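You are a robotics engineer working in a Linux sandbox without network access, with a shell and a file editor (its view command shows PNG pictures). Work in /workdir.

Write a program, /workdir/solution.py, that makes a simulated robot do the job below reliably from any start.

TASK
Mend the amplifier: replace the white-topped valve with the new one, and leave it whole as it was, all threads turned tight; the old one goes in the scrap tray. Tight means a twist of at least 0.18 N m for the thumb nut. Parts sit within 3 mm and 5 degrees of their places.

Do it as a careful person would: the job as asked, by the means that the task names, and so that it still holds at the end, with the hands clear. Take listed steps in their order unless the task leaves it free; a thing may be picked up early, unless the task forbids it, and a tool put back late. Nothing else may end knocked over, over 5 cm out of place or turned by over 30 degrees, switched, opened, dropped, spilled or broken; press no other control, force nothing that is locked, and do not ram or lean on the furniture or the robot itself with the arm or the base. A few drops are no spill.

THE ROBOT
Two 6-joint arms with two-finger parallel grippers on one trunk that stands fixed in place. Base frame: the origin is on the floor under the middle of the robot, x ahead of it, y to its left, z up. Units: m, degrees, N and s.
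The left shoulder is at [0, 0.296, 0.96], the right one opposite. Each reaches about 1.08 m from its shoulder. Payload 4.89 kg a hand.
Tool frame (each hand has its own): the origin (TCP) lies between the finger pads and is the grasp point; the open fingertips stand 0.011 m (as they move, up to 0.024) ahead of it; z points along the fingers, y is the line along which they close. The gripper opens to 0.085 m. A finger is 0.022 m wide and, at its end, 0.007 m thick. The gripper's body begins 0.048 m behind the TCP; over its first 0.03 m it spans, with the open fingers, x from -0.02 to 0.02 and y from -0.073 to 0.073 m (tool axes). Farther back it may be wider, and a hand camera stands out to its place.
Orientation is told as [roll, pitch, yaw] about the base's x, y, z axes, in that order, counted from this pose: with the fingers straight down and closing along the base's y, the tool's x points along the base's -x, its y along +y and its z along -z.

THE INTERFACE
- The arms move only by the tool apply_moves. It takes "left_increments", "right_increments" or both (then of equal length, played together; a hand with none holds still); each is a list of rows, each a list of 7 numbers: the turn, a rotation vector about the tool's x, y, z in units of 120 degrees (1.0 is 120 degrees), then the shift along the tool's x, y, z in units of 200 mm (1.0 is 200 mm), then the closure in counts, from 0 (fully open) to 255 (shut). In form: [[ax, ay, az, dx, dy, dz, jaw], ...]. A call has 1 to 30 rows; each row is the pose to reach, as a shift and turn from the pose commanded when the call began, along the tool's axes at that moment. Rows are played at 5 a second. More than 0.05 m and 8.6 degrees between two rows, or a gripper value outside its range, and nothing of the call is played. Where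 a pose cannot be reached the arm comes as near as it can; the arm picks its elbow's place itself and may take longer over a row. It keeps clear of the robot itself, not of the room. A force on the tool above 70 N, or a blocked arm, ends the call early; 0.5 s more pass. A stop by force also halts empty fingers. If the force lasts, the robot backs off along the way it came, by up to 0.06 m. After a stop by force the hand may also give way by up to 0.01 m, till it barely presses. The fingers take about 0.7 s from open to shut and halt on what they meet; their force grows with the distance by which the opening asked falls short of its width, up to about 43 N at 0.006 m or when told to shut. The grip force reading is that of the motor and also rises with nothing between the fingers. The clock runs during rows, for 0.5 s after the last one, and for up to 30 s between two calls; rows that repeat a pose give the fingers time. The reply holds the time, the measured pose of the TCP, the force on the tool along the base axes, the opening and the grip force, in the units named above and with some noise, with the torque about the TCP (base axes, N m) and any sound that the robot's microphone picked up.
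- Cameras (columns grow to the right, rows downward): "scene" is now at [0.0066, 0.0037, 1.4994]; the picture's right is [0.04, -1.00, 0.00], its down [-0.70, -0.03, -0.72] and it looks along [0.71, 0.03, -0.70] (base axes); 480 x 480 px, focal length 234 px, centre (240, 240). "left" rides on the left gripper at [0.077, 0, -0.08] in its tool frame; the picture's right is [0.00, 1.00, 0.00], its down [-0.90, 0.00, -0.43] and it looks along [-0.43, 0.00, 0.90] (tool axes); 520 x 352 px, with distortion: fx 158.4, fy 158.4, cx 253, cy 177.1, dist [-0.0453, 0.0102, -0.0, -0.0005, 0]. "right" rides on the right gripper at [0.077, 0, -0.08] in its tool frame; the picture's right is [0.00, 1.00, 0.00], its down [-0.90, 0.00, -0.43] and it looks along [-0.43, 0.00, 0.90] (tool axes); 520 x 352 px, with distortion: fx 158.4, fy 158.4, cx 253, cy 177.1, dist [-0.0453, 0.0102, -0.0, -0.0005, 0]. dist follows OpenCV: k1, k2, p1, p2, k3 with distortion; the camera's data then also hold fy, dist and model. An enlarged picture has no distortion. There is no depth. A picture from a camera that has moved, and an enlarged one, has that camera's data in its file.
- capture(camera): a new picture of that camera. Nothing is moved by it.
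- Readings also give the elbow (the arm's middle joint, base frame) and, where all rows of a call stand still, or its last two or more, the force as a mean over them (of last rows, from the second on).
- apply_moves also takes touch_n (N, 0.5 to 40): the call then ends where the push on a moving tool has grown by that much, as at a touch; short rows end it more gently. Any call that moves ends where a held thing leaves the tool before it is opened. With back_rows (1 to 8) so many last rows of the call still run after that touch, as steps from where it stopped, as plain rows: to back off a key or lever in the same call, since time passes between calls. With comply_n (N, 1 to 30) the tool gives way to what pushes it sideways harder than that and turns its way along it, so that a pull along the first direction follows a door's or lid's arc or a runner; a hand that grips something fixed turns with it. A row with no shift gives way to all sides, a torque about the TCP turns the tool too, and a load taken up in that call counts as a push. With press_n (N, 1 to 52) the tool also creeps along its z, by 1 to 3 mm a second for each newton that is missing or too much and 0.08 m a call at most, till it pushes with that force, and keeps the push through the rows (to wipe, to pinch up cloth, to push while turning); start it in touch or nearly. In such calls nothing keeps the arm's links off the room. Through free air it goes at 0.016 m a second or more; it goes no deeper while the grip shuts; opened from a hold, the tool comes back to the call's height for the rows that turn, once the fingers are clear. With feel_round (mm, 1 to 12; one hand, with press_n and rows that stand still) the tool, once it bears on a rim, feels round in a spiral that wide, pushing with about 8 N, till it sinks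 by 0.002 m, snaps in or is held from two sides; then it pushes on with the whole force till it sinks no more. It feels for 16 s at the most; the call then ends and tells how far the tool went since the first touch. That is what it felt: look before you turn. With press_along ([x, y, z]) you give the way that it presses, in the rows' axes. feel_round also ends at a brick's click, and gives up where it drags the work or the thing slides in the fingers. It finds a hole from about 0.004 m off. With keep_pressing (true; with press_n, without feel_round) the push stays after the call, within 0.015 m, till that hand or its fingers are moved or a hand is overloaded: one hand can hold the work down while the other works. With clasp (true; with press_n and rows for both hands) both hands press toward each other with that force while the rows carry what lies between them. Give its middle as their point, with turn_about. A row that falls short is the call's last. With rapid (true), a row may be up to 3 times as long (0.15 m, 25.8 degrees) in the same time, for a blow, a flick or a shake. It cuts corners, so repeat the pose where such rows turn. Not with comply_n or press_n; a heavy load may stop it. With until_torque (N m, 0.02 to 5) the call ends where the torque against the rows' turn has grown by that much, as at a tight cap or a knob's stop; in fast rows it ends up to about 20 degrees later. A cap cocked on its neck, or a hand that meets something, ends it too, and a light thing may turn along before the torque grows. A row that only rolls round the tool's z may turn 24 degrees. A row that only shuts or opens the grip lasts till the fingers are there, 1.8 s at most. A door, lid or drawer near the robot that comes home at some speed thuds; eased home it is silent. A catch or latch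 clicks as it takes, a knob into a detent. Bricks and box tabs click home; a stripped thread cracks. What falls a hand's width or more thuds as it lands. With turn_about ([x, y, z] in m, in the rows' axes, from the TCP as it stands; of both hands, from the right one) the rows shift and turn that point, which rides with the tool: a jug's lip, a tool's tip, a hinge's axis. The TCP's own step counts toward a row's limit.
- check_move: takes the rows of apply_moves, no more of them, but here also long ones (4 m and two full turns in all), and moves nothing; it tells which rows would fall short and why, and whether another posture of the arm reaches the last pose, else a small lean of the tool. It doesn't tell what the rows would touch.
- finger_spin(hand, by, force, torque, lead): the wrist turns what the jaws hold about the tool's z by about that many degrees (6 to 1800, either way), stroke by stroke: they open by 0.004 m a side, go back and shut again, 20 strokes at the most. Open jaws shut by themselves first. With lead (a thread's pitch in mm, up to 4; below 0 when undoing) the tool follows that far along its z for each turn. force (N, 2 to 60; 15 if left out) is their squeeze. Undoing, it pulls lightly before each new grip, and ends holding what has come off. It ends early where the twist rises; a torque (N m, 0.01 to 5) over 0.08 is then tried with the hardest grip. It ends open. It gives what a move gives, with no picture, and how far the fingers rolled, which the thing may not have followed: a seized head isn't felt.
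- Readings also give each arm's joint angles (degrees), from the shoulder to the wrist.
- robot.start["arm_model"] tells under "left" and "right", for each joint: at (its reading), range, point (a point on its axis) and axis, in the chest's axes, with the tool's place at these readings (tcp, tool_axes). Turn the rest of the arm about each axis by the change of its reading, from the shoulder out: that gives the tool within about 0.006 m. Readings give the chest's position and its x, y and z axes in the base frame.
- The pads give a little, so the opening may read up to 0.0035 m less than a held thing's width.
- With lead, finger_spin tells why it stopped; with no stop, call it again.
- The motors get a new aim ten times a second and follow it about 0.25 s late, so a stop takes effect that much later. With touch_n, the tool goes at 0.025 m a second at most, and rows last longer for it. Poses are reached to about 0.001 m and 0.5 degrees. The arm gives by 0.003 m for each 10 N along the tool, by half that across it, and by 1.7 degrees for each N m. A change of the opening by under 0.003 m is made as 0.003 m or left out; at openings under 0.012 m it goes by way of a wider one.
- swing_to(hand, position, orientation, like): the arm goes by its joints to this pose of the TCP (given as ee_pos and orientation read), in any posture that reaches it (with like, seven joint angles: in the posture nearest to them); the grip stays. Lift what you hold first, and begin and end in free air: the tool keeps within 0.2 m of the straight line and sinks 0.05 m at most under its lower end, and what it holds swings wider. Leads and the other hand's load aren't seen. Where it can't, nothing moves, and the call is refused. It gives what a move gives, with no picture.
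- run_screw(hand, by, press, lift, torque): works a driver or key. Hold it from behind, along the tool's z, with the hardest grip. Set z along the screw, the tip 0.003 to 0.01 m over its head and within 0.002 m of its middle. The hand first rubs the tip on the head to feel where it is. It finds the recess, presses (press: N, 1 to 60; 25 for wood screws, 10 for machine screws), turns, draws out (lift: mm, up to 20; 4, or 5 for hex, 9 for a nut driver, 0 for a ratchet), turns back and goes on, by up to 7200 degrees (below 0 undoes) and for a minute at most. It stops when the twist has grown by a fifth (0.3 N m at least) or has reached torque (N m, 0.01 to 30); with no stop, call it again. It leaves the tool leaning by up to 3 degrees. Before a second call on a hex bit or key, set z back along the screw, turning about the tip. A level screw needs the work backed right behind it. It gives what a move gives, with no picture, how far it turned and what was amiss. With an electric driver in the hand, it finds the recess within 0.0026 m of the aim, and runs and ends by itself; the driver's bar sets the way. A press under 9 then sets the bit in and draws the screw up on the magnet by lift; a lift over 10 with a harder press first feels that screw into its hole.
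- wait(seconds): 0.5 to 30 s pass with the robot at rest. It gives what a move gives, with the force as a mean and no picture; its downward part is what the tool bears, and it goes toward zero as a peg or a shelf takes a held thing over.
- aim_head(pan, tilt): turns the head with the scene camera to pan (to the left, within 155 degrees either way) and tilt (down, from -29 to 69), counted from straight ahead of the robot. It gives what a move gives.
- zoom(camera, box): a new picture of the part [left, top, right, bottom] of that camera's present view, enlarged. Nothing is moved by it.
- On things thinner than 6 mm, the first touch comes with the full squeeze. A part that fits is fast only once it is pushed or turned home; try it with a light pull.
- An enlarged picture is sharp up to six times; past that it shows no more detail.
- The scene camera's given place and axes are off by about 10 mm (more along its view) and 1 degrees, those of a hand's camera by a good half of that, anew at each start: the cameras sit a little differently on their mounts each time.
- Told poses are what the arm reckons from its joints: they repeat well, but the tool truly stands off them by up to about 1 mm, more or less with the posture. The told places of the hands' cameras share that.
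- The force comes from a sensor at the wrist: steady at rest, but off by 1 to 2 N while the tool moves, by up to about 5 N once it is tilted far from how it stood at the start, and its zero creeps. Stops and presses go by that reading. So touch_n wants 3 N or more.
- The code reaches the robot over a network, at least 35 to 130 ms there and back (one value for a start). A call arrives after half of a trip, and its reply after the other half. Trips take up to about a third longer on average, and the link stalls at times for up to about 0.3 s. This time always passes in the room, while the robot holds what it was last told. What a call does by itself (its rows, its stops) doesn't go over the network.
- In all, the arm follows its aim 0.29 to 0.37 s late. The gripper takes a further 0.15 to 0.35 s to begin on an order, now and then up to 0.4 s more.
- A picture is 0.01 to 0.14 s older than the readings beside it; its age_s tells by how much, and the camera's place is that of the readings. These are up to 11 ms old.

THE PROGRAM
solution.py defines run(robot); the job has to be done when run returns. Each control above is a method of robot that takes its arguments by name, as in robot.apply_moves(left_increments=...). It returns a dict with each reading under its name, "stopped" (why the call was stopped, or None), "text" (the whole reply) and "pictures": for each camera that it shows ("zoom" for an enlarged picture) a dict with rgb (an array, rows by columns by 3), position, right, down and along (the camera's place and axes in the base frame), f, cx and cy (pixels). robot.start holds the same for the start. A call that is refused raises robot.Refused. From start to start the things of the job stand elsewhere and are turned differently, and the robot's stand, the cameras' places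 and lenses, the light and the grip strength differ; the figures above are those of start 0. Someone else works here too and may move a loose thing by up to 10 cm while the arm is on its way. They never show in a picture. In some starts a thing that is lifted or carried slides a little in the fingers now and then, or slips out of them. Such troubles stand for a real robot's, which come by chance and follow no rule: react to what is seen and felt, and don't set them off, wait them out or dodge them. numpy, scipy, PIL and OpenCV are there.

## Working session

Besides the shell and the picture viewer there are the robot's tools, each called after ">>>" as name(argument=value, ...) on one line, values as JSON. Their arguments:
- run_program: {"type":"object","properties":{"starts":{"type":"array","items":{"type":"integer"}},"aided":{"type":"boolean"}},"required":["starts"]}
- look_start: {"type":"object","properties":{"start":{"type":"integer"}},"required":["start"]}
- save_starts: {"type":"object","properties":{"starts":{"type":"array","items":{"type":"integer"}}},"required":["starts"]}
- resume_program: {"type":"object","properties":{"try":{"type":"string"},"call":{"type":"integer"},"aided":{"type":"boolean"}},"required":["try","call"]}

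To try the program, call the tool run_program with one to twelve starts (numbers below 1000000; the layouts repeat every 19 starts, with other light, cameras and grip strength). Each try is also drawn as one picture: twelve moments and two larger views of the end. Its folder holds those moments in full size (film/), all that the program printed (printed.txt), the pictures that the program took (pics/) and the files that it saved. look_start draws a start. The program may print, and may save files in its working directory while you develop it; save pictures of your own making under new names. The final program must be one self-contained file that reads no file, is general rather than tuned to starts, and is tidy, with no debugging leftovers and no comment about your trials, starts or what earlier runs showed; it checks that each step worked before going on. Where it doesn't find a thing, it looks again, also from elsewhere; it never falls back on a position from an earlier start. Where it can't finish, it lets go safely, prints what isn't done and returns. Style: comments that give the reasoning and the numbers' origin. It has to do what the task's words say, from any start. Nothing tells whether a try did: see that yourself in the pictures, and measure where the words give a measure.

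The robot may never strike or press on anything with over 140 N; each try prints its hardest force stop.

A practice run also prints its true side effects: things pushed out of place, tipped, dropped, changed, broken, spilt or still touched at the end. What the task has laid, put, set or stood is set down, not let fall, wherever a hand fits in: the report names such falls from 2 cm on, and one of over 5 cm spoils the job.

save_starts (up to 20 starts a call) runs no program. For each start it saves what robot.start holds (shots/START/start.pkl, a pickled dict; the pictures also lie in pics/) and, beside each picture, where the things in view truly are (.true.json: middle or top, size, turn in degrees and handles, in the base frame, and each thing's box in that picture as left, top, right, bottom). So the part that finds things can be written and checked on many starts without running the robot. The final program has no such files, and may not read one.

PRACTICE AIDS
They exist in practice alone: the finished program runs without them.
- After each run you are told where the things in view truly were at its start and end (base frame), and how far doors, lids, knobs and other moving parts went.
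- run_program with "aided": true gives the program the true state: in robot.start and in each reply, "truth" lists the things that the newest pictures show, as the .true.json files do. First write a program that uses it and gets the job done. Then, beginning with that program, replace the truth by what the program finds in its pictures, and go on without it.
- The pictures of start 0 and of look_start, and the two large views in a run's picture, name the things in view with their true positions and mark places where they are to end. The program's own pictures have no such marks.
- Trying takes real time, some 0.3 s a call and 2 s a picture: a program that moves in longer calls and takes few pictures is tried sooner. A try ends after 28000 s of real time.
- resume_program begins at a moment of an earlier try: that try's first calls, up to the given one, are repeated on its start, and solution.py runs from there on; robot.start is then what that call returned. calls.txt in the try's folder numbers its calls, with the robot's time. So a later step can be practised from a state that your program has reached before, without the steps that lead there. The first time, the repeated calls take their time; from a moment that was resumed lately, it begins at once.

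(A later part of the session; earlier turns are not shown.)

```bash
cd /workdir && sed -n 1,420p src/f_job.py
```

```text
# ---------------------------------------------------------------- the job

Place = namedtuple("Place", "shape pose")
Grip = namedtuple("Grip", "tools width gap")    # tool poses, best first; the width held; the opening before
Mark = namedtuple("Mark", "pose amplifier")     # a pose on the amplifier, and where that stood then

BENCH_GUESS = 0.85          # a workbench's usual height; the true one is felt on the cage's top
TRAVEL = 0.21               # TCP over the bench: the fingertips pass 30 mm over the nut
SLIM = 0.042                # an opening at which the fingers hide little from their camera
REST = {"left": (0.40, 0.38, 1.22), "right": (0.40, -0.50, 1.22)}    # out of each other's way

NUT_GRIP = fingertip(NUT_WIDTH) + 0.002     # TCP over the nut's foot: 2 mm under the fingertips
NUT_OPEN = 0.038            # 6 mm of play on either side
NUT_FITS = 0.65             # over FITS, because it is nearly alike both ways up: the wrong way still fits by 0.6
CAGE_GRIP = CAGE_HEIGHT - 0.008             # the pads then cover the whole band under the cage's top
CAGE_OPEN, BARS_OPEN = 0.08, 0.0205         # openings round the whole cage, and round two of its bars
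CAGE_BODY = np.mgrid[-24:25:12, -72:73:12, 7:80:18].reshape(3, -1).T * MM     # points that fill it
CAGE_FITS = 0.7             # over FITS, because its bars repeat: a pose some bars off still fits by two thirds
CAGE_CARRY = POST_TOP + 0.015 + CAGE_GRIP   # its rim passes 15 mm over the post
VALVE_GRIP = 0.064          # the pinch over the pins' tips: on the straight part of the glass
VALVE_LEAN = 35             # the camera then sees the valve's pins and key dot
PINCH = 0.010               # the pads' middle lies this far ahead of the TCP

ALL_ROUND = np.array(sorted(range(-165, 181, 15), key=abs))
SIDEWAYS = np.array([90, -90, 70, -70, 110, -110, 45, -45, 135, -135, 20, -20, 160, -160])    # along the bench first

STROKE, PITCH = 310, 0.001  # the wrist rolls 175 degrees each way; the post is threaded M6 x 1
TIGHT = 0.30                # N m: well over the 0.18 asked, given 0.03 of noise in the reading


def hull(gap):
    """Points on the outside of the fingers, links, body and camera, in the tool frame."""
    tip, half = fingertip(gap), gap / 2
    levels = np.array([(0.011, half, tip), (0.011, half + 0.008, tip), (0.011, half + 0.014, tip - 0.02),
                       (0.014, half + 0.02, tip - 0.036), (0.02, half + 0.032, tip - 0.048),
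                       (0.02, 0.07, -0.07), (0.038, 0.04, -0.09), (0.045, 0.045, -0.16)])
    levels = np.vstack([np.linspace(a, b, 3, endpoint=False) for a, b in zip(levels, levels[1:])])
    points = [(i * x, j * y, z) for x, y, z in levels for i in (-1, 0, 1) for j in (-1, 1)]
    points += [(i * x, j * y, z) for x, y, z in levels if z < tip - 0.04 for i in (-1, 1) for j in (-0.5, 0, 0.5)]
    return np.array(points + [(x, y, z) for x in (0.06, 0.10) for y in (-0.025, 0, 0.025) for z in (-0.065, -0.11)])


def wrist(tool):
    """The middles of the wrist's housings: behind the hand, and from there 0.1 m towards the robot."""
    along = tool.R[:, 2]
    inward = np.cross(along, np.cross(along, tool.p * (1, 1, 0)))
    return tool.p - np.outer((0.19, 0.25, 0.24), along) + np.outer((0, 0, 0.1), inward / np.linalg.norm(inward))


def knurl_rise(tilt):
    """How high the middle of the nut's knurl lies over a table, at a tilt in degrees."""
    sine, cosine = np.sin(np.radians(tilt)), np.cos(np.radians(tilt))
    return max((NUT_WIDTH * sine + KNURL_HEIGHT * abs(cosine)) / 2, KNURL_MIDDLE[2] * cosine + 0.007 * sine)


class Job:
    def __init__(self, robot):
        self.rig, self.bench = Rig(robot), BENCH_GUESS
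        self.places = {}                    # everything that stands about, by name
        self.valves, self.caged = [-1, 1], True
        self.top_hand, self.valve_hand = self.rig.right, self.rig.left

    def steps(self):
        return [("find the amplifier, the new valve and the tray", self.survey),
                ("take off the thumb nut", self.take_off_nut),
                ("take off the cage", self.take_off_cage),
                ("put the white-topped valve in the tray", self.scrap_old_valve),
                ("fit the new valve", self.fit_new_valve),
                ("put the cage back", self.put_cage_back),
                ("put the nut back and tighten it", self.put_nut_back)]

    # ---- where things are

    def on_amplifier(self, x=0.0, y=0.0, z=0.0):
        return self.places["amplifier"].pose @ Frame(np.eye(3), (x, y, z))

    def update_amplifier(self):
        self.places["amplifier"] = Place(amplifier_shape(self.valves, self.caged), self.on_amplifier())

    def mark(self, pose):
        return Mark(pose, self.on_amplifier())

    def recall(self, mark):
        """Where a part was taken from.  Going back to the very pose that the same hand measured
        cancels the arm's and the camera's errors, so it is kept unless the amplifier has moved."""
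        now = self.on_amplifier()
        if span(now.p, mark.amplifier.p) < 0.005 and abs(wrap(now.yaw - mark.amplifier.yaw)) < 2:
            return mark.pose
        return now @ mark.amplifier.inverse @ mark.pose

    def others(self, name):
        return [place for other, place in self.places.items() if other != name]

    def see(self, arm, name, radius=0.008, swing=3, screens=()):
        """Look for a thing where it was last seen, and note where it is.  False if it is not there."""
        shape, pose = self.places[name]
        view = arm.look(pose(shape.middle), 0.85 * shape.radius + radius + 0.015, [*self.others(name), *screens])
        match = locate(view, shape, pose, radius, swing)
        if match.score > shape.sure:
            self.places[name] = Place(shape, match.pose)
        return match.score > shape.sure

    def overlook(self, arm, point, yaw):
        """Hold the camera 0.3 m over a point, by the first of several ways that the arm can."""
        for back, lean in ((0.03, 0), (0.10, 15), (0.17, 30)):
            for way in (yaw, bearing(point - arm.pivots[0])):
                tool = hand_at(np.r_[point[:2], self.bench + 0.25] - back * heading(way), way, lean)
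                if arm.reaches(tool):
                    return self.travel(arm, tool)
        raise Trouble(f"the {arm.side} camera cannot be brought over {np.round(point, 2)}")

    def look_round(self, arm, point, radius, name, heights=(TRAVEL,)):
        """Up to two near views of a point, from sides as far apart as the arm allows.  A far point takes a lean."""
        views = []
        for yaw in bearing(point - arm.pivots[0]) + np.array([40, -40, 0, 80, -80]):
            tools = [hand_at(np.r_[point[:2], self.bench + z] - back * heading(yaw), yaw, lean)
                     for back, lean in ((0, 0), (0.08, 25)) for z in heights]
            tool = len(views) < 2 and next(filter(arm.reaches, tools), None)
            if tool:
                self.travel(arm, tool)
                view = arm.look(point, radius, self.others(name))
                views += [view] if view.shows(point[None])[0] else []
        return views

    def look_over_bench(self):
        self.rig.face(self.on_amplifier().p)
        return self.rig.look(self.on_amplifier().p, 0.55)

    def changes(self, arm, name, size):
        """Where something of about this size now lies that was not there in the head's first look."""
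        self.rest(arm)
        views, ticks = (self.first_look, self.look_over_bench()), np.arange(-0.6, 0.6, 0.004)
        views[1].screens = self.others(name)
        points = self.on_amplifier()(np.stack(np.meshgrid(ticks, ticks, [size / 2]), -1)[:, :, 0])
        before, now = (tones(sample(view.smooth, view.project(points))) for view in views)
        changed = np.linalg.norm(now - before - np.median(now - before, (0, 1)), axis=-1) > 0.4    # grain gives 0.1
        for view in views:
            changed &= view.shows(points.reshape(-1, 3)).reshape(changed.shape)
        return peaks(points, cv2.GaussianBlur(changed.astype(float), (0, 0), size / 0.008) - 0.15, 1.5 * size, 4)

    def find_again(self, arm, name):
        """For a thing that is not where it was: the head looks for it, with the arm out of the way."""
        shape, pose = self.places[name]
        self.rest(arm)
        self.places[name] = self.spot(name, shape, pose.yaw)
        if name == "amplifier":             # all else is measured from it, so it takes a near look as well
            self.overlook(arm, self.on_amplifier().p, self.on_amplifier().yaw)
            self.see(arm, name, 0.03, 8)

    def watch(self, arm, name, **options):
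        """True if the thing still is where it was; otherwise it is found again."""
        if self.see(arm, name, **options):
            return True
        if name == "nut":
            self.find_nut(arm)
        elif name == "cage":
            self.find_cage(arm)
        else:
            self.find_again(arm, name)
        return False

    def in_hand(self, arm, shape, expected, view):
        """Where the held thing sits in the fingers, as a pose in the tool frame.
        It may have slid down by up to 15 mm or swung about the pads."""
        tool = arm.tool
        pivot = tool @ Frame(np.eye(3), (0, 0, PINCH))
        guesses = [(pivot @ Frame(turn((0, np.radians(swing), 0)), (0, 0, -PINCH)) @ expected).moved(-UP * slide)
                   for swing in (0, -6, 6) for slide in np.arange(-0.002, 0.016, 0.002)]
        matches = search(view, shape, guesses, 0.003, 0.001)
        if not matches:
            return None
        # One view tells little about distance, so of two like matches the nearer to the expected wins.
        best = max(matches, key=lambda match: match.score - 15 * np.linalg.norm(match.pose.p - tool(expected.p)))
        pose = fit([view], shape, best.pose, (0.003, 2)).pose
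        return tool.inverse @ pose if judge(view, shape, pose) > SURE else None

    # ---- moving about

    def travel(self, arm, *targets):
        """Straight up, across, and down to the first target."""
        over = self.bench + TRAVEL
        way = [at_height(tool, over) for tool in (arm.tool, targets[0]) if tool.p[2] < over - 0.005]
        arm.go(*way, *targets)

    def rest(self, arm):
        self.travel(arm, hand_at(np.array(REST[arm.side]), 0))

    def room_for(self, tool, gap, name=None):
        """How far the hand would stay from everything but the named thing."""
        parts = (tool(hull(gap)), 0), (wrist(tool), 0.07)       # the housings' radius, with 2 cm to spare
        return min(shape.distance(pose.inverse(points)) - radius
                   for shape, pose in self.others(name) for points, radius in parts)

    def can_grasp(self, arm, name, grasp, gap, hover=0.06, room=0.008):
        above = drawn_back(grasp, hover)
        way = at_height(above, self.bench + TRAVEL), above, grasp
        return self.room_for(grasp, gap, name) >= room and arm.reaches(*way)

    def best_grasp(self, arm, name, grasps, gap, hover):
        """The first grasp that is in reach and leaves 8 mm of room, or else the roomiest."""
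        for grasp in sorted(grasps, key=lambda grasp: -min(self.room_for(grasp, gap, name), 0.008)):
            if self.can_grasp(arm, name, grasp, gap, hover, room=0):
                return grasp
        raise Trouble(f"the {arm.side} hand does not reach the {name}")

    def pick(self, arm, name, grip_of, hover=0.06):
        """Take hold of a thing.  It is looked at from above and again from between the open
        fingers, since it may have been moved meanwhile.  Returns its pose in the tool frame."""
        doubted = None                      # where it was when the second look failed
        for _ in range(7):
            tools, width, gap = grip_of(self.places[name].pose)
            aim = self.best_grasp(arm, name, tools, gap, hover)
            planned = aim.inverse @ self.places[name].pose

            def grasp():
                return self.places[name].pose @ planned.inverse

            arm.open(gap)
            self.approach(arm, drawn_back(aim, hover))
            if not self.watch(arm, name, radius=0.015, swing=6) or span(aim.p, grasp().p) > 0.008:
                continue
            aim = grasp()
            arm.go(drawn_back(aim, hover - 0.01))
            if not arm.go(aim, step=0.005, touch_n=5):
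                seen = self.see(arm, name) and span(aim.p, grasp().p) < 0.004
                if seen or doubted and span(doubted.p, aim.p) < 0.003:      # it had not moved: the view is poor
                    arm.settle(grasp() if seen else aim)
                    if arm.close_on(width):                                 # the fingers centre it between them
                        return planned.moved((arm.tool.inverse @ (grasp() if seen else aim)).p * (1, 0, 1))
                    arm.release()
                doubted = aim
            arm.go(drawn_back(arm.tool, hover), step=0.015)
        raise Trouble(f"the {name} could not be gripped")

    def approach(self, arm, tool):
        if span(arm.tool.p, tool.p) < 0.03 and np.linalg.norm(turn_of(arm.tool.R.T @ tool.R)) < 0.3:
            arm.go(tool, step=0.02)
        else:
            self.travel(arm, tool)

    def carry(self, arm, tool, height, via=()):
        """In one steady move and no higher than needed, so that what slips out does not fall far.
        Corners are given twice, so that the arm, which lags, does not cut them."""
        first, last = (at_height(end, max(self.bench + height, arm.tool.p[2])) for end in (arm.tool, tool))
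        between = [Frame(min(first, last, key=lambda end: span(point, end.p)).R, np.r_[point[:2], first.p[2]])
                   for point in via]
        arm.go(first, first, *between, last, last, tool, step=0.025)

    def set_down(self, arm, held):
        """Lower the held thing until the bench bears it, let go, and draw back.  Returns its pose."""
        if not arm.feel_down(0.025):
            raise Trouble("nothing bears what is being set down")
        pose = arm.tool @ held
        arm.release()
        arm.go(drawn_back(arm.tool, 0.06), step=0.015)
        return pose

    # ---- looking the job over

    def survey(self):
        """The head camera gives rough places; a hand camera then measures the amplifier."""
        amplifier = amplifier_shape(cage=True, nut=True)
        for way in (self.rig.readings["head pan, tilt"][0], 0, 50, -50):
            guess = Frame.standing(0.65 * heading(way) + self.bench * UP, way)
            if self.places:
                self.rig.face(guess.p)
            rough = locate(self.rig.look(guess.p, 0.7), amplifier, guess, 0.5, 90).pose
            match = locate(self.rig.look(rough(amplifier.middle), 0.2), amplifier, rough, 0.03, 10)
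            self.places["amplifier"] = Place(amplifier, match.pose)
            for arm in (self.rig.left, self.rig.right):
                self.rest(arm)
            if match.score > SURE:
                break
        else:
            raise Trouble("the amplifier is not to be seen")

        self.first_look = self.look_over_bench()
        post = self.on_amplifier(z=CAGE_CARRY + 0.01)
        if not self.top_hand.reaches(hand_at(post.p, post.yaw)):
            self.top_hand = self.rig.left
        stations = [(0, 0, 0.27, 0), (-70, 0, 0.25, 0), (90, 0, 0.24, 0), (0, 0.12, 0.22, 35)]
        self.ensure_calibrated(self.top_hand, stations)
        fit([self.rig.look(post.p, 0.25)], amplifier, self.on_amplifier(), (0, 0), [match.pose], calibrate=True)
        for name, shape in (("tray", tray_shape()), ("new valve", spare_shape())):
            self.places[name] = self.spot(name, shape, post.yaw)
        self.first_look.screens = list(self.places.values())
        self.choose_spots()

    def spot(self, name, shape, yaw):
        """Find a thing with the head camera: in one wide picture round the amplifier, then with the
        head turned to either side.  The holder is square: its front is the side that faces like yaw."""
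        swing = 90 if name == "tray" else 44
        for side, radius in ((0, 0.55), (0.3, 0.3), (-0.3, 0.3)):
            guess = Frame.standing(self.on_amplifier(y=side).p, yaw)
            self.rig.face(guess.p)
            rough = locate(self.rig.look(guess.p, radius), shape, guess, radius, swing).pose
            view = self.rig.look(rough(shape.middle), shape.radius + 0.05)
            match = locate(view, shape, Frame.standing(rough.p, yaw), 0.015, swing)
            middle = match.pose(shape.middle[None])
            if match.score > SURE and all(other.distance(pose.inverse(middle)) for other, pose in self.others(name)):
                return Place(shape, match.pose)
        raise Trouble(f"the {name} is not to be seen")

    def calibrate(self, arm, stations):
        """Find how the camera really sits on the hand, from several views of the amplifier.
        A station is: yaw from the amplifier's, distance back from the post, height, lean."""
        shape, views, starts = self.places["amplifier"].shape, [], []

        def at_depth(view, depth):          # the camera is off most along its view, which shows as a wrong scale
            arm.mount[2] = depth
            return locate(view, shape, self.on_amplifier(), 0.05, 12), depth

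        for yaw, back, height, lean in stations:
            pose = self.on_amplifier()
            tool = hand_at(pose.p + height * UP - back * heading(pose.yaw + yaw), pose.yaw + yaw, lean)
            if not arm.reaches(tool):
                continue
            self.travel(arm, tool)
            view = arm.look(pose((0.015, 0, 0.08)), 0.12)
            if views:
                match = locate(view, shape, pose, 0.018, 4)
            else:
                tries = [at_depth(view, depth) for depth in np.linspace(-0.024, 0.024, 7)]
                match, arm.mount[2] = max(tries, key=lambda entry: entry[0].score - 2 * abs(entry[1]))
            if match.score > SURE:
                views, starts = views + [view], starts + [match.pose]
                self.places["amplifier"] = Place(shape, match.pose)
        if len(views) >= 2:
            pose = Frame.standing(np.r_[starts[0].p[:2], self.bench], starts[0].yaw)
            pose = fit(views, shape, pose, ((0.02, 0.02, 0.002), (0, 0, 10)), starts, calibrate=True).pose
            if min(judge(view, shape, pose) for view in views) > SURE:
                self.places["amplifier"], self.bench, arm.calibrated = Place(shape, pose), pose.p[2], True
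        return arm.calibrated

    def ensure_calibrated(self, arm, stations):
        for _ in range(3):
            if arm.calibrated or self.calibrate(arm, stations):
                return
            arm.mount[:] = 0
            self.find_again(arm, "amplifier")
        raise Trouble(f"the {arm.side} camera does not see the amplifier")

    def bare_wood(self, arm, points):
        """Which points of a grid, its rows running from front to back, show the bench's plain wood
        from over the amplifier's one end or the other.  A lamp's pool bleaches the wood, but a
        well lit floor looks the same, so nothing counts that lies in front of all that is surely wood."""
        amplifier = self.on_amplifier()
        near = (np.abs(amplifier.inverse(points)[..., :2]) < (0.08, 0.22)).all(-1)
        likely, sure = np.zeros((2, *near.shape), np.uint8)
        arm.open(SLIM)
        ahead = Frame.standing(amplifier.p, bearing(amplifier.p))
        for side in (1, -1):
            with suppress(Trouble):
                self.overlook(arm, ahead((0.07, 0.15 * side, 0)), ahead.yaw)
            view = arm.look(amplifier.p, 1.0, self.places.values())
            colours = sample(view.smooth, view.project(points))
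            tone, shown = tones(colours), view.shows(points.reshape(-1, 3)).reshape(near.shape)
            if (shown & near).any():
                wood = np.median(tone[shown & near], axis=0)
                warm = tone[..., 1:].sum(-1) > 0.72 * wood[1:].sum()    # the grey floor has about half wood's warmth
                plain = shown & ((tone - wood) / (-0.9, 0.35, 0.45) < 1).all(-1)    # not dark, red or yellow
                bleached = colours[..., 0] > 0.85 * np.percentile(view.smooth[..., 0], 99.9)
                likely |= plain & (warm | bleached)
                sure |= plain & warm
        behind = np.maximum.accumulate(cv2.medianBlur(sure, 5))
        return cv2.medianBlur(likely, 5) & cv2.morphologyEx(behind, cv2.MORPH_CLOSE, np.ones((1, 41)))

    def choose_spots(self):
        """Choose where the cage and the nut will wait: on bare wood, well away from its edges,
        near the amplifier, within reach, and not where the valves will be carried."""
        arm, amplifier, cell = self.top_hand, self.on_amplifier(), 0.005
        ticks = np.arange(-100, 101) * cell
        local = np.stack(np.meshgrid(ticks, ticks, [0.0], indexing="ij"), -1)[:, :, 0]
        margin = cv2.distanceTransform(self.bare_wood(arm, amplifier(local)), cv2.DIST_L2, 5) * cell
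        for x, y, _ in (amplifier.inverse(self.places[name].pose.p) for name in ("tray", "new valve")):
            for t in np.linspace(0.3, 1, 8):
                margin = np.minimum(margin, np.hypot(local[..., 0] - t * x, local[..., 1] - t * y) - 0.07)

        # An upright hand reaches 0.83 m from its shoulder, and a waiting thing may be pushed 0.1 m further.
        beyond = np.linalg.norm((amplifier(local) - arm.pivots[0])[..., :2], axis=-1) - 0.73
        cost = np.linalg.norm(local, axis=-1) + 2 * np.maximum(beyond, 0)

        def best(room, yaws, grip_of):
            """room(yaw) maps the distance to the nearest obstacle; more than 6 cm is of no use."""
            options = [(cost[i, j] + abs(yaw) / 2000 - 8 * min(free[i, j], 0.06), i, j, yaw)
                       for yaw in yaws for free in [room(yaw)] for i, j in 4 * np.argwhere(free[::4, ::4] > 0.02)]
            for _, i, j, yaw in sorted(options)[:400]:
                pose = amplifier @ Frame.standing(local[i, j], yaw)
                (grasp, *_), _, gap = grip_of(pose)
                if self.room_for(grasp, gap) > 0.04 and arm.reaches(at_height(grasp, self.bench + TRAVEL), grasp):
                    return pose
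            raise Trouble("there is no free place on the bench")

        def room_for_cage(yaw):             # 7 cm more towards the robot: if it topples, it must not go off the bench
            def room(front):
                outward = heading(bearing(amplifier.p) - amplifier.yaw)
                shifts = np.round((np.outer((-0.06, 0, 0.06), heading(yaw + 90)) + front * outward) / cell).astype(int)
                return np.min([np.roll(margin, shift[:2], (0, 1)) for shift in shifts], 0) - CAGE_WIDTH / 2
            return np.minimum(room(0), np.maximum(room(0.07), 0.021))

        self.cage_spot = best(room_for_cage, range(-90, 91, 15), self.cage_grip)
        from_cage = np.abs(self.cage_spot.inverse(amplifier(local))[..., :2]) - (CAGE_WIDTH / 2, CAGE_LENGTH / 2)
        from_cage = np.linalg.norm(np.maximum(from_cage, 0), axis=-1)
        self.nut_spot = best(lambda yaw: np.minimum(margin, from_cage) - NUT_WIDTH / 2, [0], self.nut_grip)

    # ---- the thumb nut

    def nut_grip(self, pose):
        """Across its rim, with the fingertips 1.5 mm over what it lies on.  A nut that is not
        upright is best taken with a lean, from the side where the hand can turn it upright."""
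        if 12 < pose.tilt < 168:
            tips, leans = bearing(pose.R[:, 2]), (0, 15, 30, -15, -30) if pose.tilt < 60 else (30, 15, 0, -15, -30)
            ways = [(yaw, lean) for yaw in (tips + 180, tips) for lean in leans]
        else:
            ways = [(yaw, 30) for yaw in SIDEWAYS if pose.tilt > 90]
            ways += [(self.on_amplifier().yaw + yaw, lean) for lean in (0, 15, -15, 30, -30) for yaw in ALL_ROUND]
        rise, grasps = knurl_rise(pose.tilt), []
        for yaw, lean in ways:
```

```bash
cd /workdir && sed -n 420,720p src/f_job.py
```

```text
        for yaw, lean in ways:
            # A leaning pad's corner, 11 mm off its middle, is lowest.  It is brought up to 6 mm
            # nearer to a flat nut's middle, or else the pads' ends would squeeze the nut out.
            sine, cosine = np.sin(np.radians(lean)), np.cos(np.radians(lean))
            aside = 0.012 * sine * abs(pose.R[2, 2])
            depth = (rise - 0.0015 - (0.011 - abs(aside)) * abs(sine)) / cosine
            tool = hand_at(pose(KNURL_MIDDLE), yaw, lean, fingertip(NUT_WIDTH) - depth)
            grasps.append(tool.moved(-aside * tool.R[:, 0]))
        return Grip(grasps, NUT_WIDTH, NUT_OPEN)

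    def stand_round_nut(self, arm, post):
        """Stand the open fingers round the nut on the post, at a height felt on the cage's top."""
        arm.open(0.042)
        tool = hand_at(post.p + (fingertip(0.042) + 0.008) * UP, post.yaw)
        arm.go(tool, step=0.005, touch_n=5)
        arm.settle(tool)
        if not arm.feel_down(0.016):
            raise Trouble("the cage's top is not where it was seen")
        top = arm.tool.p[2] - fingertip(arm.gap)
        if abs(top - post.p[2]) > 0.004:
            raise Trouble("the fingers do not get round the nut")
        arm.go(at_height(tool, top + NUT_GRIP))
        return top

    def stroke_start(self, arm, centre, wrist):
        """Wind the open hand back, and bring it onto the post's axis again."""
        arm.open(NUT_WIDTH + 0.011)
        arm.wind(wrist)
        arm.settle(hand_at(centre, orientation_of(arm.tool)[2]))

    def is_threaded(self, arm):
        """Pull lightly: a nut on its thread holds the hand, a free one comes along."""
        before = arm.tool
        held = arm.lift(0.010, step=0.002, touch_n=4)
        return held and arm.tool.p[2] - before.p[2] < 0.005

    def take_off_nut(self):
        arm = self.top_hand
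        for _ in range(4):
            post = self.on_amplifier(z=CHASSIS_TOP + CAGE_HEIGHT)
            self.travel(arm, hand_at(post.p + 0.06 * UP, post.yaw))
            view = arm.look(post.p, 0.05)
            match = locate(view, nut_shape(GREY), post, 0.008, 0)
            if match.score > SURE:
                break
            self.find_again(arm, "amplifier")
        else:
            raise Trouble("the nut is not to be seen on the cage")
        top = self.stand_round_nut(arm, match.pose)
        self.bench = top - CHASSIS_TOP - CAGE_HEIGHT
        self.unscrew_nut(arm, np.r_[match.pose.p[:2], top + NUT_GRIP])

    def unscrew_nut(self, arm, centre):
        """The open fingers stand round the nut, with the TCP at the centre."""
        try:
            for _ in range(14):             # about 7 turns, 9 strokes, bring it off
                self.stroke_start(arm, centre, STROKE / 2)
                if not arm.close_on(NUT_WIDTH):
                    raise Trouble("the nut is not between the fingers")
                arm.roll(-STROKE, -PITCH * STROKE / 360)
                self.nut_home = self.mark(Frame.standing(centre - NUT_GRIP * UP, orientation_of(arm.tool)[2]))
                if not self.is_threaded(arm):
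                    break
            else:
                raise Trouble("the nut does not come off")
            self.update_amplifier()
            self.park_nut(arm, Frame(TOOL_DOWN, (0, 0, NUT_GRIP - 0.005)))
        except Slipped:
            self.update_amplifier()
            self.find_nut(arm)
            self.put_nut_aside(arm)

    def nut_is_cornered(self, arm):
        """True if the cage leaves the fingers no room round a nut that fell beside it."""
        grasps = self.nut_grip(self.places["nut"].pose).tools
        return self.caged and not any(self.can_grasp(arm, "nut", grasp, NUT_OPEN, room=0.003) for grasp in grasps)

    def put_nut_aside(self, arm):
        """Bring a fallen nut to its spot, unless it lies well where it is or has to wait for the cage to go."""
        for _ in range(5):
            pose = self.places["nut"].pose
            clear = cage_shape().distance(self.cage_spot.inverse(pose.p[None])) > NUT_WIDTH
            if pose.tilt < 12 and pose.p[2] < self.bench + 0.01 and clear:
                return
            if self.nut_is_cornered(arm) and pose.p[2] < self.bench + CHASSIS_TOP + 0.03:
                return
            try:
                self.park_nut(arm, self.pick(arm, "nut", self.nut_grip))
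            except Slipped:
                self.find_nut(arm)
        raise Trouble("the nut cannot be laid aside")

    def park_nut(self, arm, held):
        """Lay the held nut on its spot, collar down.  Near the bench the hand can lean only from
        -60 to 30 degrees, so a nut that is upside down is first stood on its rim."""
        upright = np.degrees(np.arctan2(-held.R[0, 2], -held.R[2, 2]))      # the lean that would set it upright
        leans = [lean for lean in wrap(upright + np.array([90, -90, 180])) if -67 < lean < 37]
        flat = -85 < upright < 55 or not leans                              # from 25 degrees it drops flat by itself
        lean, knurl = np.clip(upright if flat else leans[0], -60, 30), held(KNURL_MIDDLE)
        yaws = self.on_amplifier().yaw + ALL_ROUND if abs(lean) < 10 else SIDEWAYS
        tools = [hand_at(self.nut_spot.p + 0.024 * UP, yaw, lean) for yaw in yaws]
        tools = [tool.moved(-tool.R @ knurl) for tool in tools]
        if not flat:                        # it has to be taken up again from the right side
            tools = [tool for tool in tools
                     if self.can_grasp(arm, "nut", self.nut_grip(tool @ held).tools[0], NUT_OPEN)] or tools
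        self.carry_nut(arm, self.best_grasp(arm, "nut", tools, NUT_OPEN, 0.06))
        foot = np.r_[self.set_down(arm, held).p[:2], self.bench]
        self.places["nut"] = Place(nut_shape(WOOD), Frame.standing(foot, 0))
        if abs(upright) > 10:
            self.find_nut(arm)

    def carry_nut(self, arm, tool):
        """To and from the post it goes along the cage and over the chassis' end, not over the narrow
        gap before the transformers, from which no fingers could get it back.  A nut that falls from
        high up may roll, so it is low near the bench's edge, and rises from the cage's empty spot."""
        amplifier, high = self.on_amplifier(), POST_TOP + 0.008 + fingertip(NUT_WIDTH)
        inner, outer = sorted((arm.tool, tool), key=lambda end: span(end.p, amplifier.p))
        y0, y1 = (amplifier.inverse(end.p)[1] for end in (inner, outer))
        via = [amplifier((0.01, np.copysign(y, y1), high)) for y in (0.06, 0.135)] * int(abs(y0) < 0.12 < abs(y1))
        on_bare_wood = span(outer.p, self.cage_spot.p) + span(outer.p, self.nut_spot.p) < 0.22
        if via and self.caged and on_bare_wood and outer.R[2, 2] < -0.98:
            slope = [Frame(outer.R, point) for point in np.linspace(via[1], self.cage_spot.p + 0.06 * UP, 3)]
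            if all(self.room_for(pose, NUT_WIDTH, "nut") > 0.01 for pose in slope):
                way = [at_height(inner, self.bench + high)] * 2 + [Frame(outer.R, via[0]), slope[0], slope[-1]]
                way += [at_height(outer, slope[-1].p[2])] * 2
                return arm.go(*way[::-1 if inner is tool else 1], tool, step=0.025)
        self.carry(arm, tool, high if span(inner.p, outer.p) > 0.05 else 0.07, via[1:])

    def leads_to_nut(self, arm):
        """It lies on the bench, the chassis or the cage: at a point just over one of these that shows as
        brass from all sides, most likely near the hand.  Or else it is where the bench has changed."""
        near, yaw, views = arm.tool.p, self.on_amplifier().yaw, []
        arm.open(SLIM)
        for shift in ((0, 0, 0), (0.08, 0.12, 0), (0.08, -0.12, 0)):
            with suppress(Trouble):
                self.overlook(arm, near + shift, yaw)
                views.append(arm.look(near, 1.0, self.others("nut")))
        ticks = np.arange(-0.5, 0.5, 0.004)
        levels = self.bench + np.array([0, CHASSIS_TOP] + [CHASSIS_TOP + CAGE_HEIGHT] * self.caged)
        points = np.stack(np.meshgrid(near[0] + ticks, near[1] + ticks, levels + 0.01), -1)
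        for voters in [views] + [[view] for view in views]:     # a gleam may hide the colour from all sides but one
            votes = sum((view.votes_for_brass(points.reshape(-1, 3)) for view in voters), np.zeros(points.size // 3))
            votes = votes.reshape(points.shape[:3])
            around = cv2.GaussianBlur(np.maximum(votes, 0), (0, 0), 8)      # only small patches count
            votes = cv2.GaussianBlur(votes, (0, 0), 2) - around
            votes = (votes > 0.2) * (votes + 3 - 4 * np.linalg.norm((points - near)[..., :2], axis=-1))
            yield from peaks(points, votes, 0.03, 2 * len(voters))
        yield from self.changes(arm, "nut", NUT_WIDTH)

    def find_nut(self, arm):
        """Two near views of each lead tell whether the nut is there, and how it lies."""
        shape, flipped, tried = nut_shape().plain(), Frame(TOOL_DOWN, 2 * KNURL_MIDDLE), []
        for point in self.leads_to_nut(arm):
            in_tray = span(point, self.places["tray"].pose.p) < 0.06       # the old valve's pins are brass, too
            if in_tray or any(np.linalg.norm(point - other) < 0.012 for other in tried):
                continue
            tried.append(point)
            guesses = [Frame.standing(point + (knurl_rise(tilt) - 0.01) * UP, way) @ tipped(tilt, KNURL_MIDDLE)
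                       for tilt in (0, 25, 50, 70, 90, 110, 130, 155, 180)
                       for way in range(0, 360, 20 if tilt % 180 else 360)]
            views = self.look_round(arm, point, 0.045, "nut")
            masks = [view.only_brass() for view in views]
            # The knurl's gleaming stripes can push the right guess far down the ranking.  So where
            # brass shows (the nut fills 2 % of such a view), all guesses get their try in the end.
            for tries in [15] + [len(guesses)] * any(view.brass().mean() > 0.004 for view in views):
                found = resolve(views, shape, guesses, 0.02, self.bench, flipped, masks, tries)
                if found.quality > NUT_FITS:
                    self.places["nut"] = Place(shape, found.pose)
                    return
        raise Trouble("the nut is not to be seen")

    def put_nut_back(self):
        arm = self.top_hand
        for _ in range(10):
            if self.nut_is_cornered(arm):
                self.take_off_cage()
                self.put_cage_back()
            try:
                held = self.pick(arm, "nut", self.nut_grip)
                if held.R[2, 2] > -0.98:    # not upright and square in the fingers: lay it so and take it anew
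                    self.park_nut(arm, held)
                    continue
                del self.places["nut"]
                self.start_nut(arm, held)
                centre = self.recall(self.nut_home).p + (NUT_GRIP + 0.0005) * UP
                if self.run_nut_down(arm, centre) and self.nut_is_down(arm, centre):
                    return self.rest(arm)
                self.unscrew_nut(arm, centre)   # it is cocked, or has not taken the thread
            except Slipped:
                self.find_nut(arm)
        raise Trouble("the nut does not go onto the post")

    def start_nut(self, arm, held):
        """Bring the nut to the post, with the wrist wound back, and turn it until the thread takes."""
        post = at_height(self.recall(self.nut_home), self.bench + POST_TOP)
        over = hand_at(post.p + (NUT_GRIP + 0.008) * UP, post.yaw)
        self.carry_nut(arm, over)
        for _ in range(4):
            held = self.in_hand(arm, nut_shape().plain(), held, arm.look(arm.tool(held.p), 0.03)) or held
            tool = hand_at(post.p, orientation_of(arm.tool)[2])
            tool = tool.moved(0.003 * UP - tool.R @ held.p)
            arm.go(tool, step=0.005)
            arm.settle(tool)
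            arm.feel_down(0.014)
            for _ in range(2):              # about the nut's own axis, which allows only short rows
                arm.roll(STROKE / 2, step=8, press_n=4, until_torque=0.2, turn_about=[*held.p[:2].tolist(), 0])
            if self.is_threaded(arm):
                return
            arm.feel_down(0.014)
            if arm.tool(held.p)[2] < post.p[2] - 0.0025:    # safe on the post's plain tip: grip it further round
                self.stroke_start(arm, arm.tool.p, 0)
                arm.close_on(NUT_WIDTH)
            arm.lift(0.012)
            arm.wind(-STROKE / 2)
        raise Trouble("the nut does not take the thread")

    def run_nut_down(self, arm, centre):
        """Long strokes until it binds, then the wrist's own tightening.  True if it took the full twist."""
        for _ in range(14):
            self.stroke_start(arm, centre, -STROKE / 2)
            if not arm.close_on(NUT_WIDTH):
                raise Slipped("the nut is no longer on the post")
            if arm.roll(STROKE, PITCH * STROKE / 360, until_torque=0.2):
                self.stroke_start(arm, centre, -60)
                if arm.tighten(TIGHT, PITCH):
                    return True
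        return False

    def nut_is_down(self, arm, centre):
        """Feel with the fingertips that the nut's top is no higher than it is when it bears on the cage."""
        arm.open(NUT_OPEN)
        round_nut = arm.tool
        arm.lift(NUT_HEIGHT + 0.01)
        arm.open(0.014)
        arm.feel_down(0.02)
        down = arm.tool.p[2] - fingertip(arm.gap) < centre[2] - NUT_GRIP + NUT_HEIGHT + 0.002
        arm.lift(0.01)
        arm.open(NUT_OPEN)
        if not down:
            arm.go(round_nut, step=0.005)
        return down

    # ---- the cage

    def cage_grip(self, pose):
        """From the face that is uppermost, first the way round that winds the wrist less.  A cage that has
        to be turned by 90 degrees is best taken with a lean of 30, from the face that is to come up."""
        face, unwound, tools = upper_face(pose), bearing(pose.p - self.top_hand.pivots[0]), []
        if face[0]:                         # too tall to span: the fingertips go between the bars
            closing, point = np.array([0, 1, 0]), face * CAGE_WIDTH / 2 + BARS_MIDDLE * UP
            width, gap = BAR_PITCH + BAR_WIDTH, BARS_OPEN
        else:
            closing, point = np.array([1, 0, 0]), (face * (0, CAGE_LENGTH, CAGE_HEIGHT) + CAGE_HEIGHT * UP) / 2
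            width, gap = CAGE_WIDTH, CAGE_OPEN
        # Off its middle, or with another lean, only where something is in the way or it is out of reach.
        ways = [(0, 0), (0, 0.035), (0, -0.035)] if face[2] > 0 else [(30, 0), (0, 0)]
        for lean, shift in ways + [(15, 0), (-15, 0), (-30, 0)]:
            sine, cosine, both = np.sin(np.radians(lean)), np.cos(np.radians(lean)), []
            # Between the bars, the pads' lower corners go 7 mm deep: further back the fingers are too thick.
            ahead = fingertip(gap) - (0.007 - 0.011 * abs(sine)) / cosine if face[0] else CAGE_GRIP - CAGE_HEIGHT
            for y in (closing, -closing):
                along = -cosine * face - sine * np.cross(face, y)
                both.append(pose @ Frame(np.c_[np.cross(y, along), y, along], point - ahead * along + (0, shift, 0)))
            both = [tool for tool in both if lean < 30 or tool.R[:, 0] @ pose.R[:, 2] > -0.7]   # not from the rim
            tools += sorted(both, key=lambda tool: abs(wrap(orientation_of(tool)[2] - unwound)))
        return Grip(tools, width, gap)

    def pick_cage(self, arm):
        if self.caged:
            seated = Frame(np.eye(3), CHASSIS_TOP * UP)
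            self.cage_held = self.pick(arm, "amplifier", lambda pose: self.cage_grip(pose @ seated), 0.07) @ seated
            self.cage_home, self.caged = self.mark(self.on_amplifier() @ seated), False
            self.update_amplifier()
        else:
            self.cage_held = self.pick(arm, "cage", self.cage_grip, 0.07)
            del self.places["cage"]
        return self.cage_held

    def take_off_cage(self):
        arm = self.top_hand
        for _ in range(7):
            try:
                self.park_cage(arm, self.pick_cage(arm))
            except Slipped:
                self.find_cage(arm)
            pose = self.places["cage"].pose
            if pose.tilt < 4 and pose.p[2] < self.bench + 0.005 and span(pose.p, self.cage_spot.p) < 0.05:
                self.put_nut_aside(arm)
                return self.rest(arm)
        raise Trouble("the cage cannot be stood aside")

    def park_cage(self, arm, held):
        """Set the held cage on its spot: as near to upright as the hand's lean allows (-60 to 30 degrees
        near the bench), and turned as little from the plan as the arm allows.  One that does not
        come upright is, if that can be, so turned that it can be taken again from the right side."""
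        def is_possible(pose):
            room = min(shape.distance(at.inverse(pose(CAGE_BODY))) for shape, at in self.others("cage"))
            return room > 0.012 and self.can_grasp(arm, "cage", pose @ held.inverse, arm.opening)

        def is_handy(pose):
            (tool, *_), _, gap = self.cage_grip(pose)
```

```bash
cd /workdir && sed -n 720,1010p src/f_job.py; cat t27.py
```

```text
            (tool, *_), _, gap = self.cage_grip(pose)
            return pose.tilt < 1 or self.can_grasp(arm, "cage", tool, gap)

        yaws = self.cage_spot.yaw + np.array(sorted(ALL_ROUND, key=lambda yaw: abs(wrap(yaw, 180))))
        for tilt in ((0, 0), (0, 90), (0, -90), (90, 0), (-90, 0), (180, 0)):
            poses = [cage_shape().resting(self.cage_spot.p + 0.015 * UP, yaw, *tilt) for yaw in yaws]
            camera_side, _, fingers = (poses[0] @ held.inverse).R[2]        # how steeply they point up
            poses = list(filter(is_possible, poses)) if fingers < -0.4 and camera_side > -0.6 else []
            if poses:
                break
        else:
            raise Trouble("there is no room to set the cage down")
        self.carry_cage(arm, next(filter(is_handy, poses), poses[0]) @ held.inverse, held)
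        self.places["cage"] = self.cage_on_bench(self.set_down(arm, held))

    def cage_on_bench(self, pose):
        """The cage lying flat on the bench, on the face that is lowest in the pose."""
        face = upper_face(pose)
        shape = cage_shape(WOOD) if face[2] > 0 else fallen_cage_shape()
        axes, rise = turn(np.cross(pose.R @ face, UP)) @ pose.R, np.abs(face) @ (shape.bounds[1] - shape.middle)
        return Place(shape, Frame(axes, np.r_[pose(shape.middle)[:2], self.bench + rise] - axes @ shape.middle))

    def carry_cage(self, arm, tool, held):
        """It is high only while it passes over the post and a valve; then it goes down a slope past
        the chassis' end, and it never goes nearer to the bench's edge than it must.  If it slips
        out, it then neither falls far nor tumbles off the bench."""
        amplifier = self.on_amplifier()
        inner, outer = sorted((arm.tool, tool), key=lambda end: span(end(held.p), amplifier.p))
        (_, y0, _), (x1, y1, _) = (amplifier.inverse(end(held.p)) for end in (inner, outer))
        tilt = max((end @ held).tilt for end in (inner, outer))
        if abs(y0) < 0.02 and abs(y1) > 0.19 and tilt < 5:
            way = [at_height(inner, self.bench + CAGE_CARRY)] * 2
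            # At these two corners its end is 9 mm past the valve, and 23 mm past the chassis.
            for y, z in ((0.145, CAGE_CARRY), (0.225, CAGE_GRIP + 0.07)):
                way.append(Frame(inner.R, amplifier((max(x1 * y / abs(y1), 0.025), y * np.sign(y1), z))))
            way.append(at_height(outer, way[-1].p[2]))
            arm.go(*way[::-1 if inner is tool else 1], tool, step=0.025)
        elif y0 * y1 > 0 and abs(y0) > 0.2:
            self.carry(arm, tool, tool.p[2] - self.bench + 0.05)
        else:
            self.carry(arm, tool, CAGE_CARRY + CAGE_LENGTH / 2 * np.sin(np.radians(min(tilt, 30))))

    def find_cage(self, arm):
        """It is where the bench has changed or, on the amplifier, under where it was last."""
        shape = fallen_cage_shape()
        last = self.places.pop("cage").pose if "cage" in self.places else arm.tool @ self.cage_held
        points, post, under = self.changes(arm, "cage", 0.08), self.on_amplifier().p, last(shape.middle)
        points = [under, post, *points] if span(under, post) < 0.13 else [*points, under, post]
        arm.open(SLIM)
        for _ in range(8):
            point = points.pop(0) if points else post
            found = self.make_out_cage(arm, point, span(point, post) < 0.2)
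            if found.quality > CAGE_FITS:
                break
            if found.quality > FITS and span(found.pose(shape.middle), point) > 0.02:   # look again, straight at it
                points.insert(0, found.pose(shape.middle))
        else:
            raise Trouble("the cage is not to be seen")
        ends = found.pose, found.pose @ Frame.standing((0, 0, 0), 180)
        pose = max(ends, key=lambda end: np.trace(last.R.T @ end.R))        # alike: take it to have turned the less
        flat = self.cage_on_bench(pose)
        error = flat.pose.inverse @ pose    # within 4 degrees and 6 mm, the bench is the better measure
        turned, shifted = np.degrees(turn_of(error.R)), error(shape.middle) - shape.middle
        level = np.linalg.norm(turned) < 4 and np.linalg.norm(shifted) < 0.006
        self.places["cage"] = flat if level else Place(shape, pose)

    def make_out_cage(self, arm, point, on_top):
        """The best fit to two near views of a point.  On top of the amplifier it mostly hangs on the post."""
        def lying(point, ways):
            return [shape.resting(np.r_[point[:2], self.bench + level], yaw, *tilt) for level, yaw, tilt in ways]

        def best_of(guesses, radius):       # the pale chassis has like edges, so it has to be dark there
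            return resolve(views, shape, guesses, radius, self.bench, Frame(TOOL_DOWN, CAGE_HEIGHT * UP),
                           detailed=fallen_cage_shape(True), plausible=lambda pose: views[0].is_dark(pose(CAGE_BODY)))

        shape, middle = fallen_cage_shape(), np.r_[point[:2], self.bench + (POST_TOP + 0.005 if on_top else 0.04)]
        views = self.look_round(arm, middle, 0.16, "cage", (0.29, 0.26) if on_top else (0.26,))
        tilts = [(roll, 0) for roll in (0, 25, 50, 70, 90, 115, 180)] + [(0, 25), (0, 50), (0, 90), (90, 25), (90, -25)]
        ways = list(product((0, CHASSIS_TOP, 0.1) if on_top else (0,), range(0, 360, 12), tilts))
        if on_top:                          # so near the camera, a guess must be right to 10 mm in height
            yaws = self.on_amplifier().yaw + np.arange(-20, 21, 10)
            ways += product(np.arange(0.025, 0.14, 0.015), yaws, ((0, 0), (12, 0), (-12, 0), (0, 12), (0, -12)))
        found = best_of(lying(point, ways), 0.07)
        if 0 < found.quality < CAGE_FITS:   # a poor fit still tells its place and its long axis
            point, yaw = found.pose(shape.middle), bearing(found.pose.R[:, 1]) - 90
            tilts = product(range(0, 360, 15), range(-45, 46, 15))
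            guesses = lying(point, product(np.arange(0, 0.12, 0.015) if on_top else (0,), [yaw], tilts))
            guesses = [guess for guess in guesses if abs(guess(shape.middle)[2] - point[2]) < 0.06] or guesses
            found = max(found, best_of(guesses, 0.04), key=lambda entry: entry.support)
        return found

    def put_cage_back(self):
        arm = self.top_hand
        for _ in range(6):
            try:
                if self.seat_cage(arm):
                    return
            except Slipped:
                self.find_cage(arm)
        raise Trouble("the cage does not go onto its pins")

    def seat_cage(self, arm):
        self.overlook(arm, self.on_amplifier().p, self.on_amplifier().yaw)
        self.watch(arm, "amplifier")
        held = self.pick_cage(arm)
        if held.R[2, 2] > -0.98:            # it had fallen over, and is not held from its top
            self.park_cage(arm, held)
            return False
        home = self.recall(self.cage_home)

        def hold_at(height, **options):
            nonlocal held
            held = self.in_hand(arm, cage_shape().plain(), held, arm.look(arm.tool.p, 0.08)) or held
            tool = home.moved(height * UP) @ held.inverse
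            if not arm.go(tool, step=0.005, touch_n=5):
                arm.settle(tool)

        clear = POST_TOP - CHASSIS_TOP + 0.015
        self.carry_cage(arm, home.moved(clear * UP) @ held.inverse, held)
        hold_at(clear - 0.005)
        for _ in range(3):
            hold_at(0.02)
            arm.feel_down(0.03)
            arm.press_down(8)
            if (arm.tool @ held).p[2] - home.p[2] < 0.003:
                break
        else:
            raise Trouble("the cage does not go onto its pins")
        arm.release()
        arm.lift(0.07, step=0.015)
        self.caged = True
        self.update_amplifier()
        self.watch(arm, "amplifier")
        return True

    # ---- the valves

    def valve_grip(self, pose, foot=0.0):
        """From the side of its key dot, turned away from the post: by 15 degrees, or by more
        if it stands in its holder (foot) with something beside it."""
        skews, gap = ((15, 25, 35), 0.05) if foot else ((15,), 0.044)
        point = pose((0, 0, foot + VALVE_GRIP))
        tools = [hand_at(point, pose.yaw - self.side * skew, VALVE_LEAN, PINCH) for skew in skews]
        return Grip(tools, GLASS_WIDTH, gap)

    def seat(self, lift=0.0):
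        """The pose of a valve that is home in the old one's socket."""
        return self.on_amplifier(0, self.side * SOCKET_Y, CHASSIS_TOP - PIN_LENGTH + lift)

    def white_side(self, arm):
        """Which socket holds the white-topped valve: 1 for the left one, -1 for the right one.  The other
        top is a dark mirror with a few gleams, so the darkest fifths of the two are compared."""
        top = np.mgrid[-8:9:4, -8:9:4, 80:81].reshape(3, -1).T * MM + (0, 0, CHASSIS_TOP - PIN_LENGTH)
        for yaw in (0, 60, -60, 0):
            view = arm.look(self.on_amplifier(z=0.1).p, 0.08)
            left, right = (np.percentile(view.colours(self.on_amplifier(y=y)(top)), 20) for y in (SOCKET_Y, -SOCKET_Y))
            if max(left, right) > 1.5 * min(left, right):
                return 1 if left > right else -1
            self.overlook(arm, self.on_amplifier().p, self.on_amplifier().yaw + yaw)
            self.watch(arm, "amplifier")
        raise Trouble("neither valve has a white top")

    def scrap_old_valve(self):
        arm = self.valve_hand
        stations = [(-15, 0.10, 0.22, 20), (-60, 0.10, 0.22, 35), (20, 0.10, 0.22, 35), (-15, 0.09, 0.17, 35)]
        if not arm.calibrated:
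            self.ensure_calibrated(arm, stations)
        else:
            self.overlook(arm, self.on_amplifier().p, self.on_amplifier().yaw)
            self.watch(arm, "amplifier")
        self.side = self.white_side(arm)
        self.valves.remove(self.side)
        self.update_amplifier()
        self.places["old valve"] = Place(valve_shape(WHITE), self.seat())
        self.see(arm, "amplifier")
        held = self.pick(arm, "old valve", self.valve_grip)
        del self.places["old valve"]
        arm.lift(0.034, step=0.003)
        self.lay_in_tray(arm, held)

    def lay_in_tray(self, arm, held):
        """Turn the valve level and lay it down lengthwise, so that it does not fall over."""
        def laying(slope, skew):            # it rests on its base or on its pins
            tray, sine, cosine = self.places["tray"].pose, np.sin(np.radians(slope)), np.cos(np.radians(slope))
            rise = TRAY_FLOOR + max(0.016 * cosine + (VALVE_GRIP - PIN_LENGTH) * sine, VALVE_GRIP * sine)
            point = tray.p + (VALVE_GRIP - VALVE_HEIGHT / 2) * cosine * heading(tray.yaw + skew) + rise * UP
            return hand_at(point, tray.yaw + skew, VALVE_LEAN - 90 + slope, PINCH)

        # A far tray is reached only with the valve sloping or askew; at 90 degrees it is stood on its pins.
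        skews = [end + skew for skew in (0, 10, -10, 20, -20, 30, -30) for end in (180, 0)]
        for _ in range(4):
            for slope, skew in product((3, 15, 27, 90), skews):
                aim, yaw = laying(slope, skew), orientation_of(arm.tool)[2]
                way = [at_height(arm.tool, self.bench + 0.19),
                       hand_at(np.r_[(arm.tool.p + aim.p)[:2] / 2, self.bench + 0.2], yaw, slope / 3),
                       at_height(aim, self.bench + 0.17), aim.moved(0.04 * UP)]
                if arm.reaches(*way, aim.moved(-0.02 * UP)):
                    break
            else:
                raise Trouble("the tray is out of reach")
            arm.go(*way, step=0.025)
            seen = self.watch(arm, "tray", radius=0.015, swing=5, screens=[(valve_shape(), arm.tool @ held)])
            if seen and span(aim.p, laying(slope, skew).p) < 0.010:
                break
        else:
            raise Trouble("the tray is not to be seen")
        arm.feel_down(0.05)
        arm.open(0.044)
        arm.lift(0.1, step=0.02)
        if not self.tray_is_filled(arm):
            raise Slipped("the old valve is not in the tray")

    def tray_is_filled(self, arm):
        """A valve covers a fifth of the tray's floor, and is far less red (0.2 against 2)."""
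        tray = self.places["tray"].pose
        points = tray(np.mgrid[-60:61:3, -42:43:3, 15:16].reshape(3, -1).T * MM)
        view = arm.look(tray.p, 0.1)
        red = tones(view.colours(points))[view.shows(points), 1]
        return (red < 0.8).sum() > 0.03 * len(points)

    def fit_new_valve(self):
        arm, shape, foot = self.valve_hand, valve_shape(), HOLDER_TOP - PIN_LENGTH
        held = self.pick(arm, "new valve", lambda pose: self.valve_grip(pose, foot))
        held = held @ Frame(np.eye(3), foot * UP)
        self.places["holder"] = Place(holder_shape(), self.places.pop("new valve").pose)
        arm.lift(0.025, step=0.005)
        way = [self.on_amplifier(-0.01, 0.17 * self.side, CHASSIS_TOP + 0.022), self.seat(PIN_LENGTH + 0.022)]
        arm.go(at_height(arm.tool, (way[0] @ held.inverse).p[2]), *(pose @ held.inverse for pose in way), step=0.02)
        for _ in range(5):
            for lift in (PIN_LENGTH + 0.008, PIN_LENGTH + 0.003):
                held = self.in_hand(arm, shape, held, arm.look((arm.tool @ held)((0, 0, 0.02)), 0.04)) or held
                self.see(arm, "amplifier", screens=[(shape, arm.tool @ held)])
                tool = self.seat(lift) @ held.inverse
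                arm.go(tool, step=0.005)
                arm.settle(tool)
            arm.feel_down(0.02)
            # A push fit takes up to 30 N, and friction adds to that.  The harder pushes are
            # given only to a valve whose pins are in their holes, not standing on the rims.
            for force in (24, 33, 40):
                snapped = arm.press_down(force, rows=14)
                held = self.in_hand(arm, shape, held, arm.look(self.seat(0.02).p, 0.04)) or held
                proud = (arm.tool @ held).p[2] - self.seat().p[2]
                home = proud < (0.004 if snapped else 0.0015)
                if home or proud > 0.6 * PIN_LENGTH:
                    break
            if home:
                break
            arm.go(self.seat(PIN_LENGTH + 0.012) @ held.inverse, step=0.003)
        else:
            raise Trouble("the new valve does not go into the socket")
        arm.open(0.044)
        arm.go(drawn_back(arm.tool, 0.07), step=0.015)
        self.valves.append(self.side)
        self.update_amplifier()
        self.see(arm, "amplifier")
        self.rest(arm)

    # ---- giving up

    def let_go(self, arm):
        """Lower whatever the hand still holds until something bears it, and take the hand away."""
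        with suppress(Trouble, Slipped):
            if arm.load and arm.tool.R[2, 2] > -0.75:       # leaning far, its wrist might touch first, unfelt
                arm.go(hand_at(arm.tool.p + 0.1 * UP, orientation_of(arm.tool)[2]), step=0.02)
            for _ in range(2):
                depth = arm.tool.p[2] - self.bench - 0.03
                if not arm.load or arm.lift(-depth, step=0.005, touch_n=3.5) or arm.feel_down(0.03):
                    break
                over_amplifier = self.on_amplifier(0, -0.04, CAGE_CARRY).p      # it was past the bench's edge
                self.travel(arm, Frame(arm.tool.R, over_amplifier))
        with suppress(Trouble):
            if arm.reading("gripper_force") > 5:
                arm.release()
            arm.go(drawn_back(arm.tool, 0.05), step=0.015)
        with suppress(Trouble):
            self.rest(arm)


def run(robot):
    job = Job(robot)
    steps = job.steps()
    for k, (_, step) in enumerate(steps):
        try:
            step()
        except Exception as trouble:        # whatever went wrong, nothing may be left hanging in a hand
            for arm in (job.rig.left, job.rig.right):
                job.let_go(arm)
            print(f"Stopped, because {trouble}. Not done: {'; '.join(name for name, _ in steps[k:])}.")
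            return
    print("The amplifier is mended.")
exec(open('/workdir/show.py').read().split("if __name__")[0])
import collections,os
C=collections.Counter(); rises=[]
for d in sorted(glob.glob('/workdir/runs/04[89]*')+glob.glob('/workdir/runs/05*')):
    L=[e for e in pickle.load(open(d+'/log.pkl','rb')) if e['kind']=='move']; R=[]
    for a,e in zip(L,L[1:]):
        if e['tag']=='take_off_nut/unscrew_nut/is_threaded':
            h=e['hand']; R.append((round(1000*(e['read'][h+'_ee_pos'][2]-a['read'][h+'_ee_pos'][2]),1),bool(e['stopped'])))
    C[len(R)]+=1; rises.append((d[-3:],[f"{r}{'S' if s else ''}" for r,s in R[-3:]]))
print(C); print(*[f"{a}:{','.join(b)}" for a,b in rises])
```

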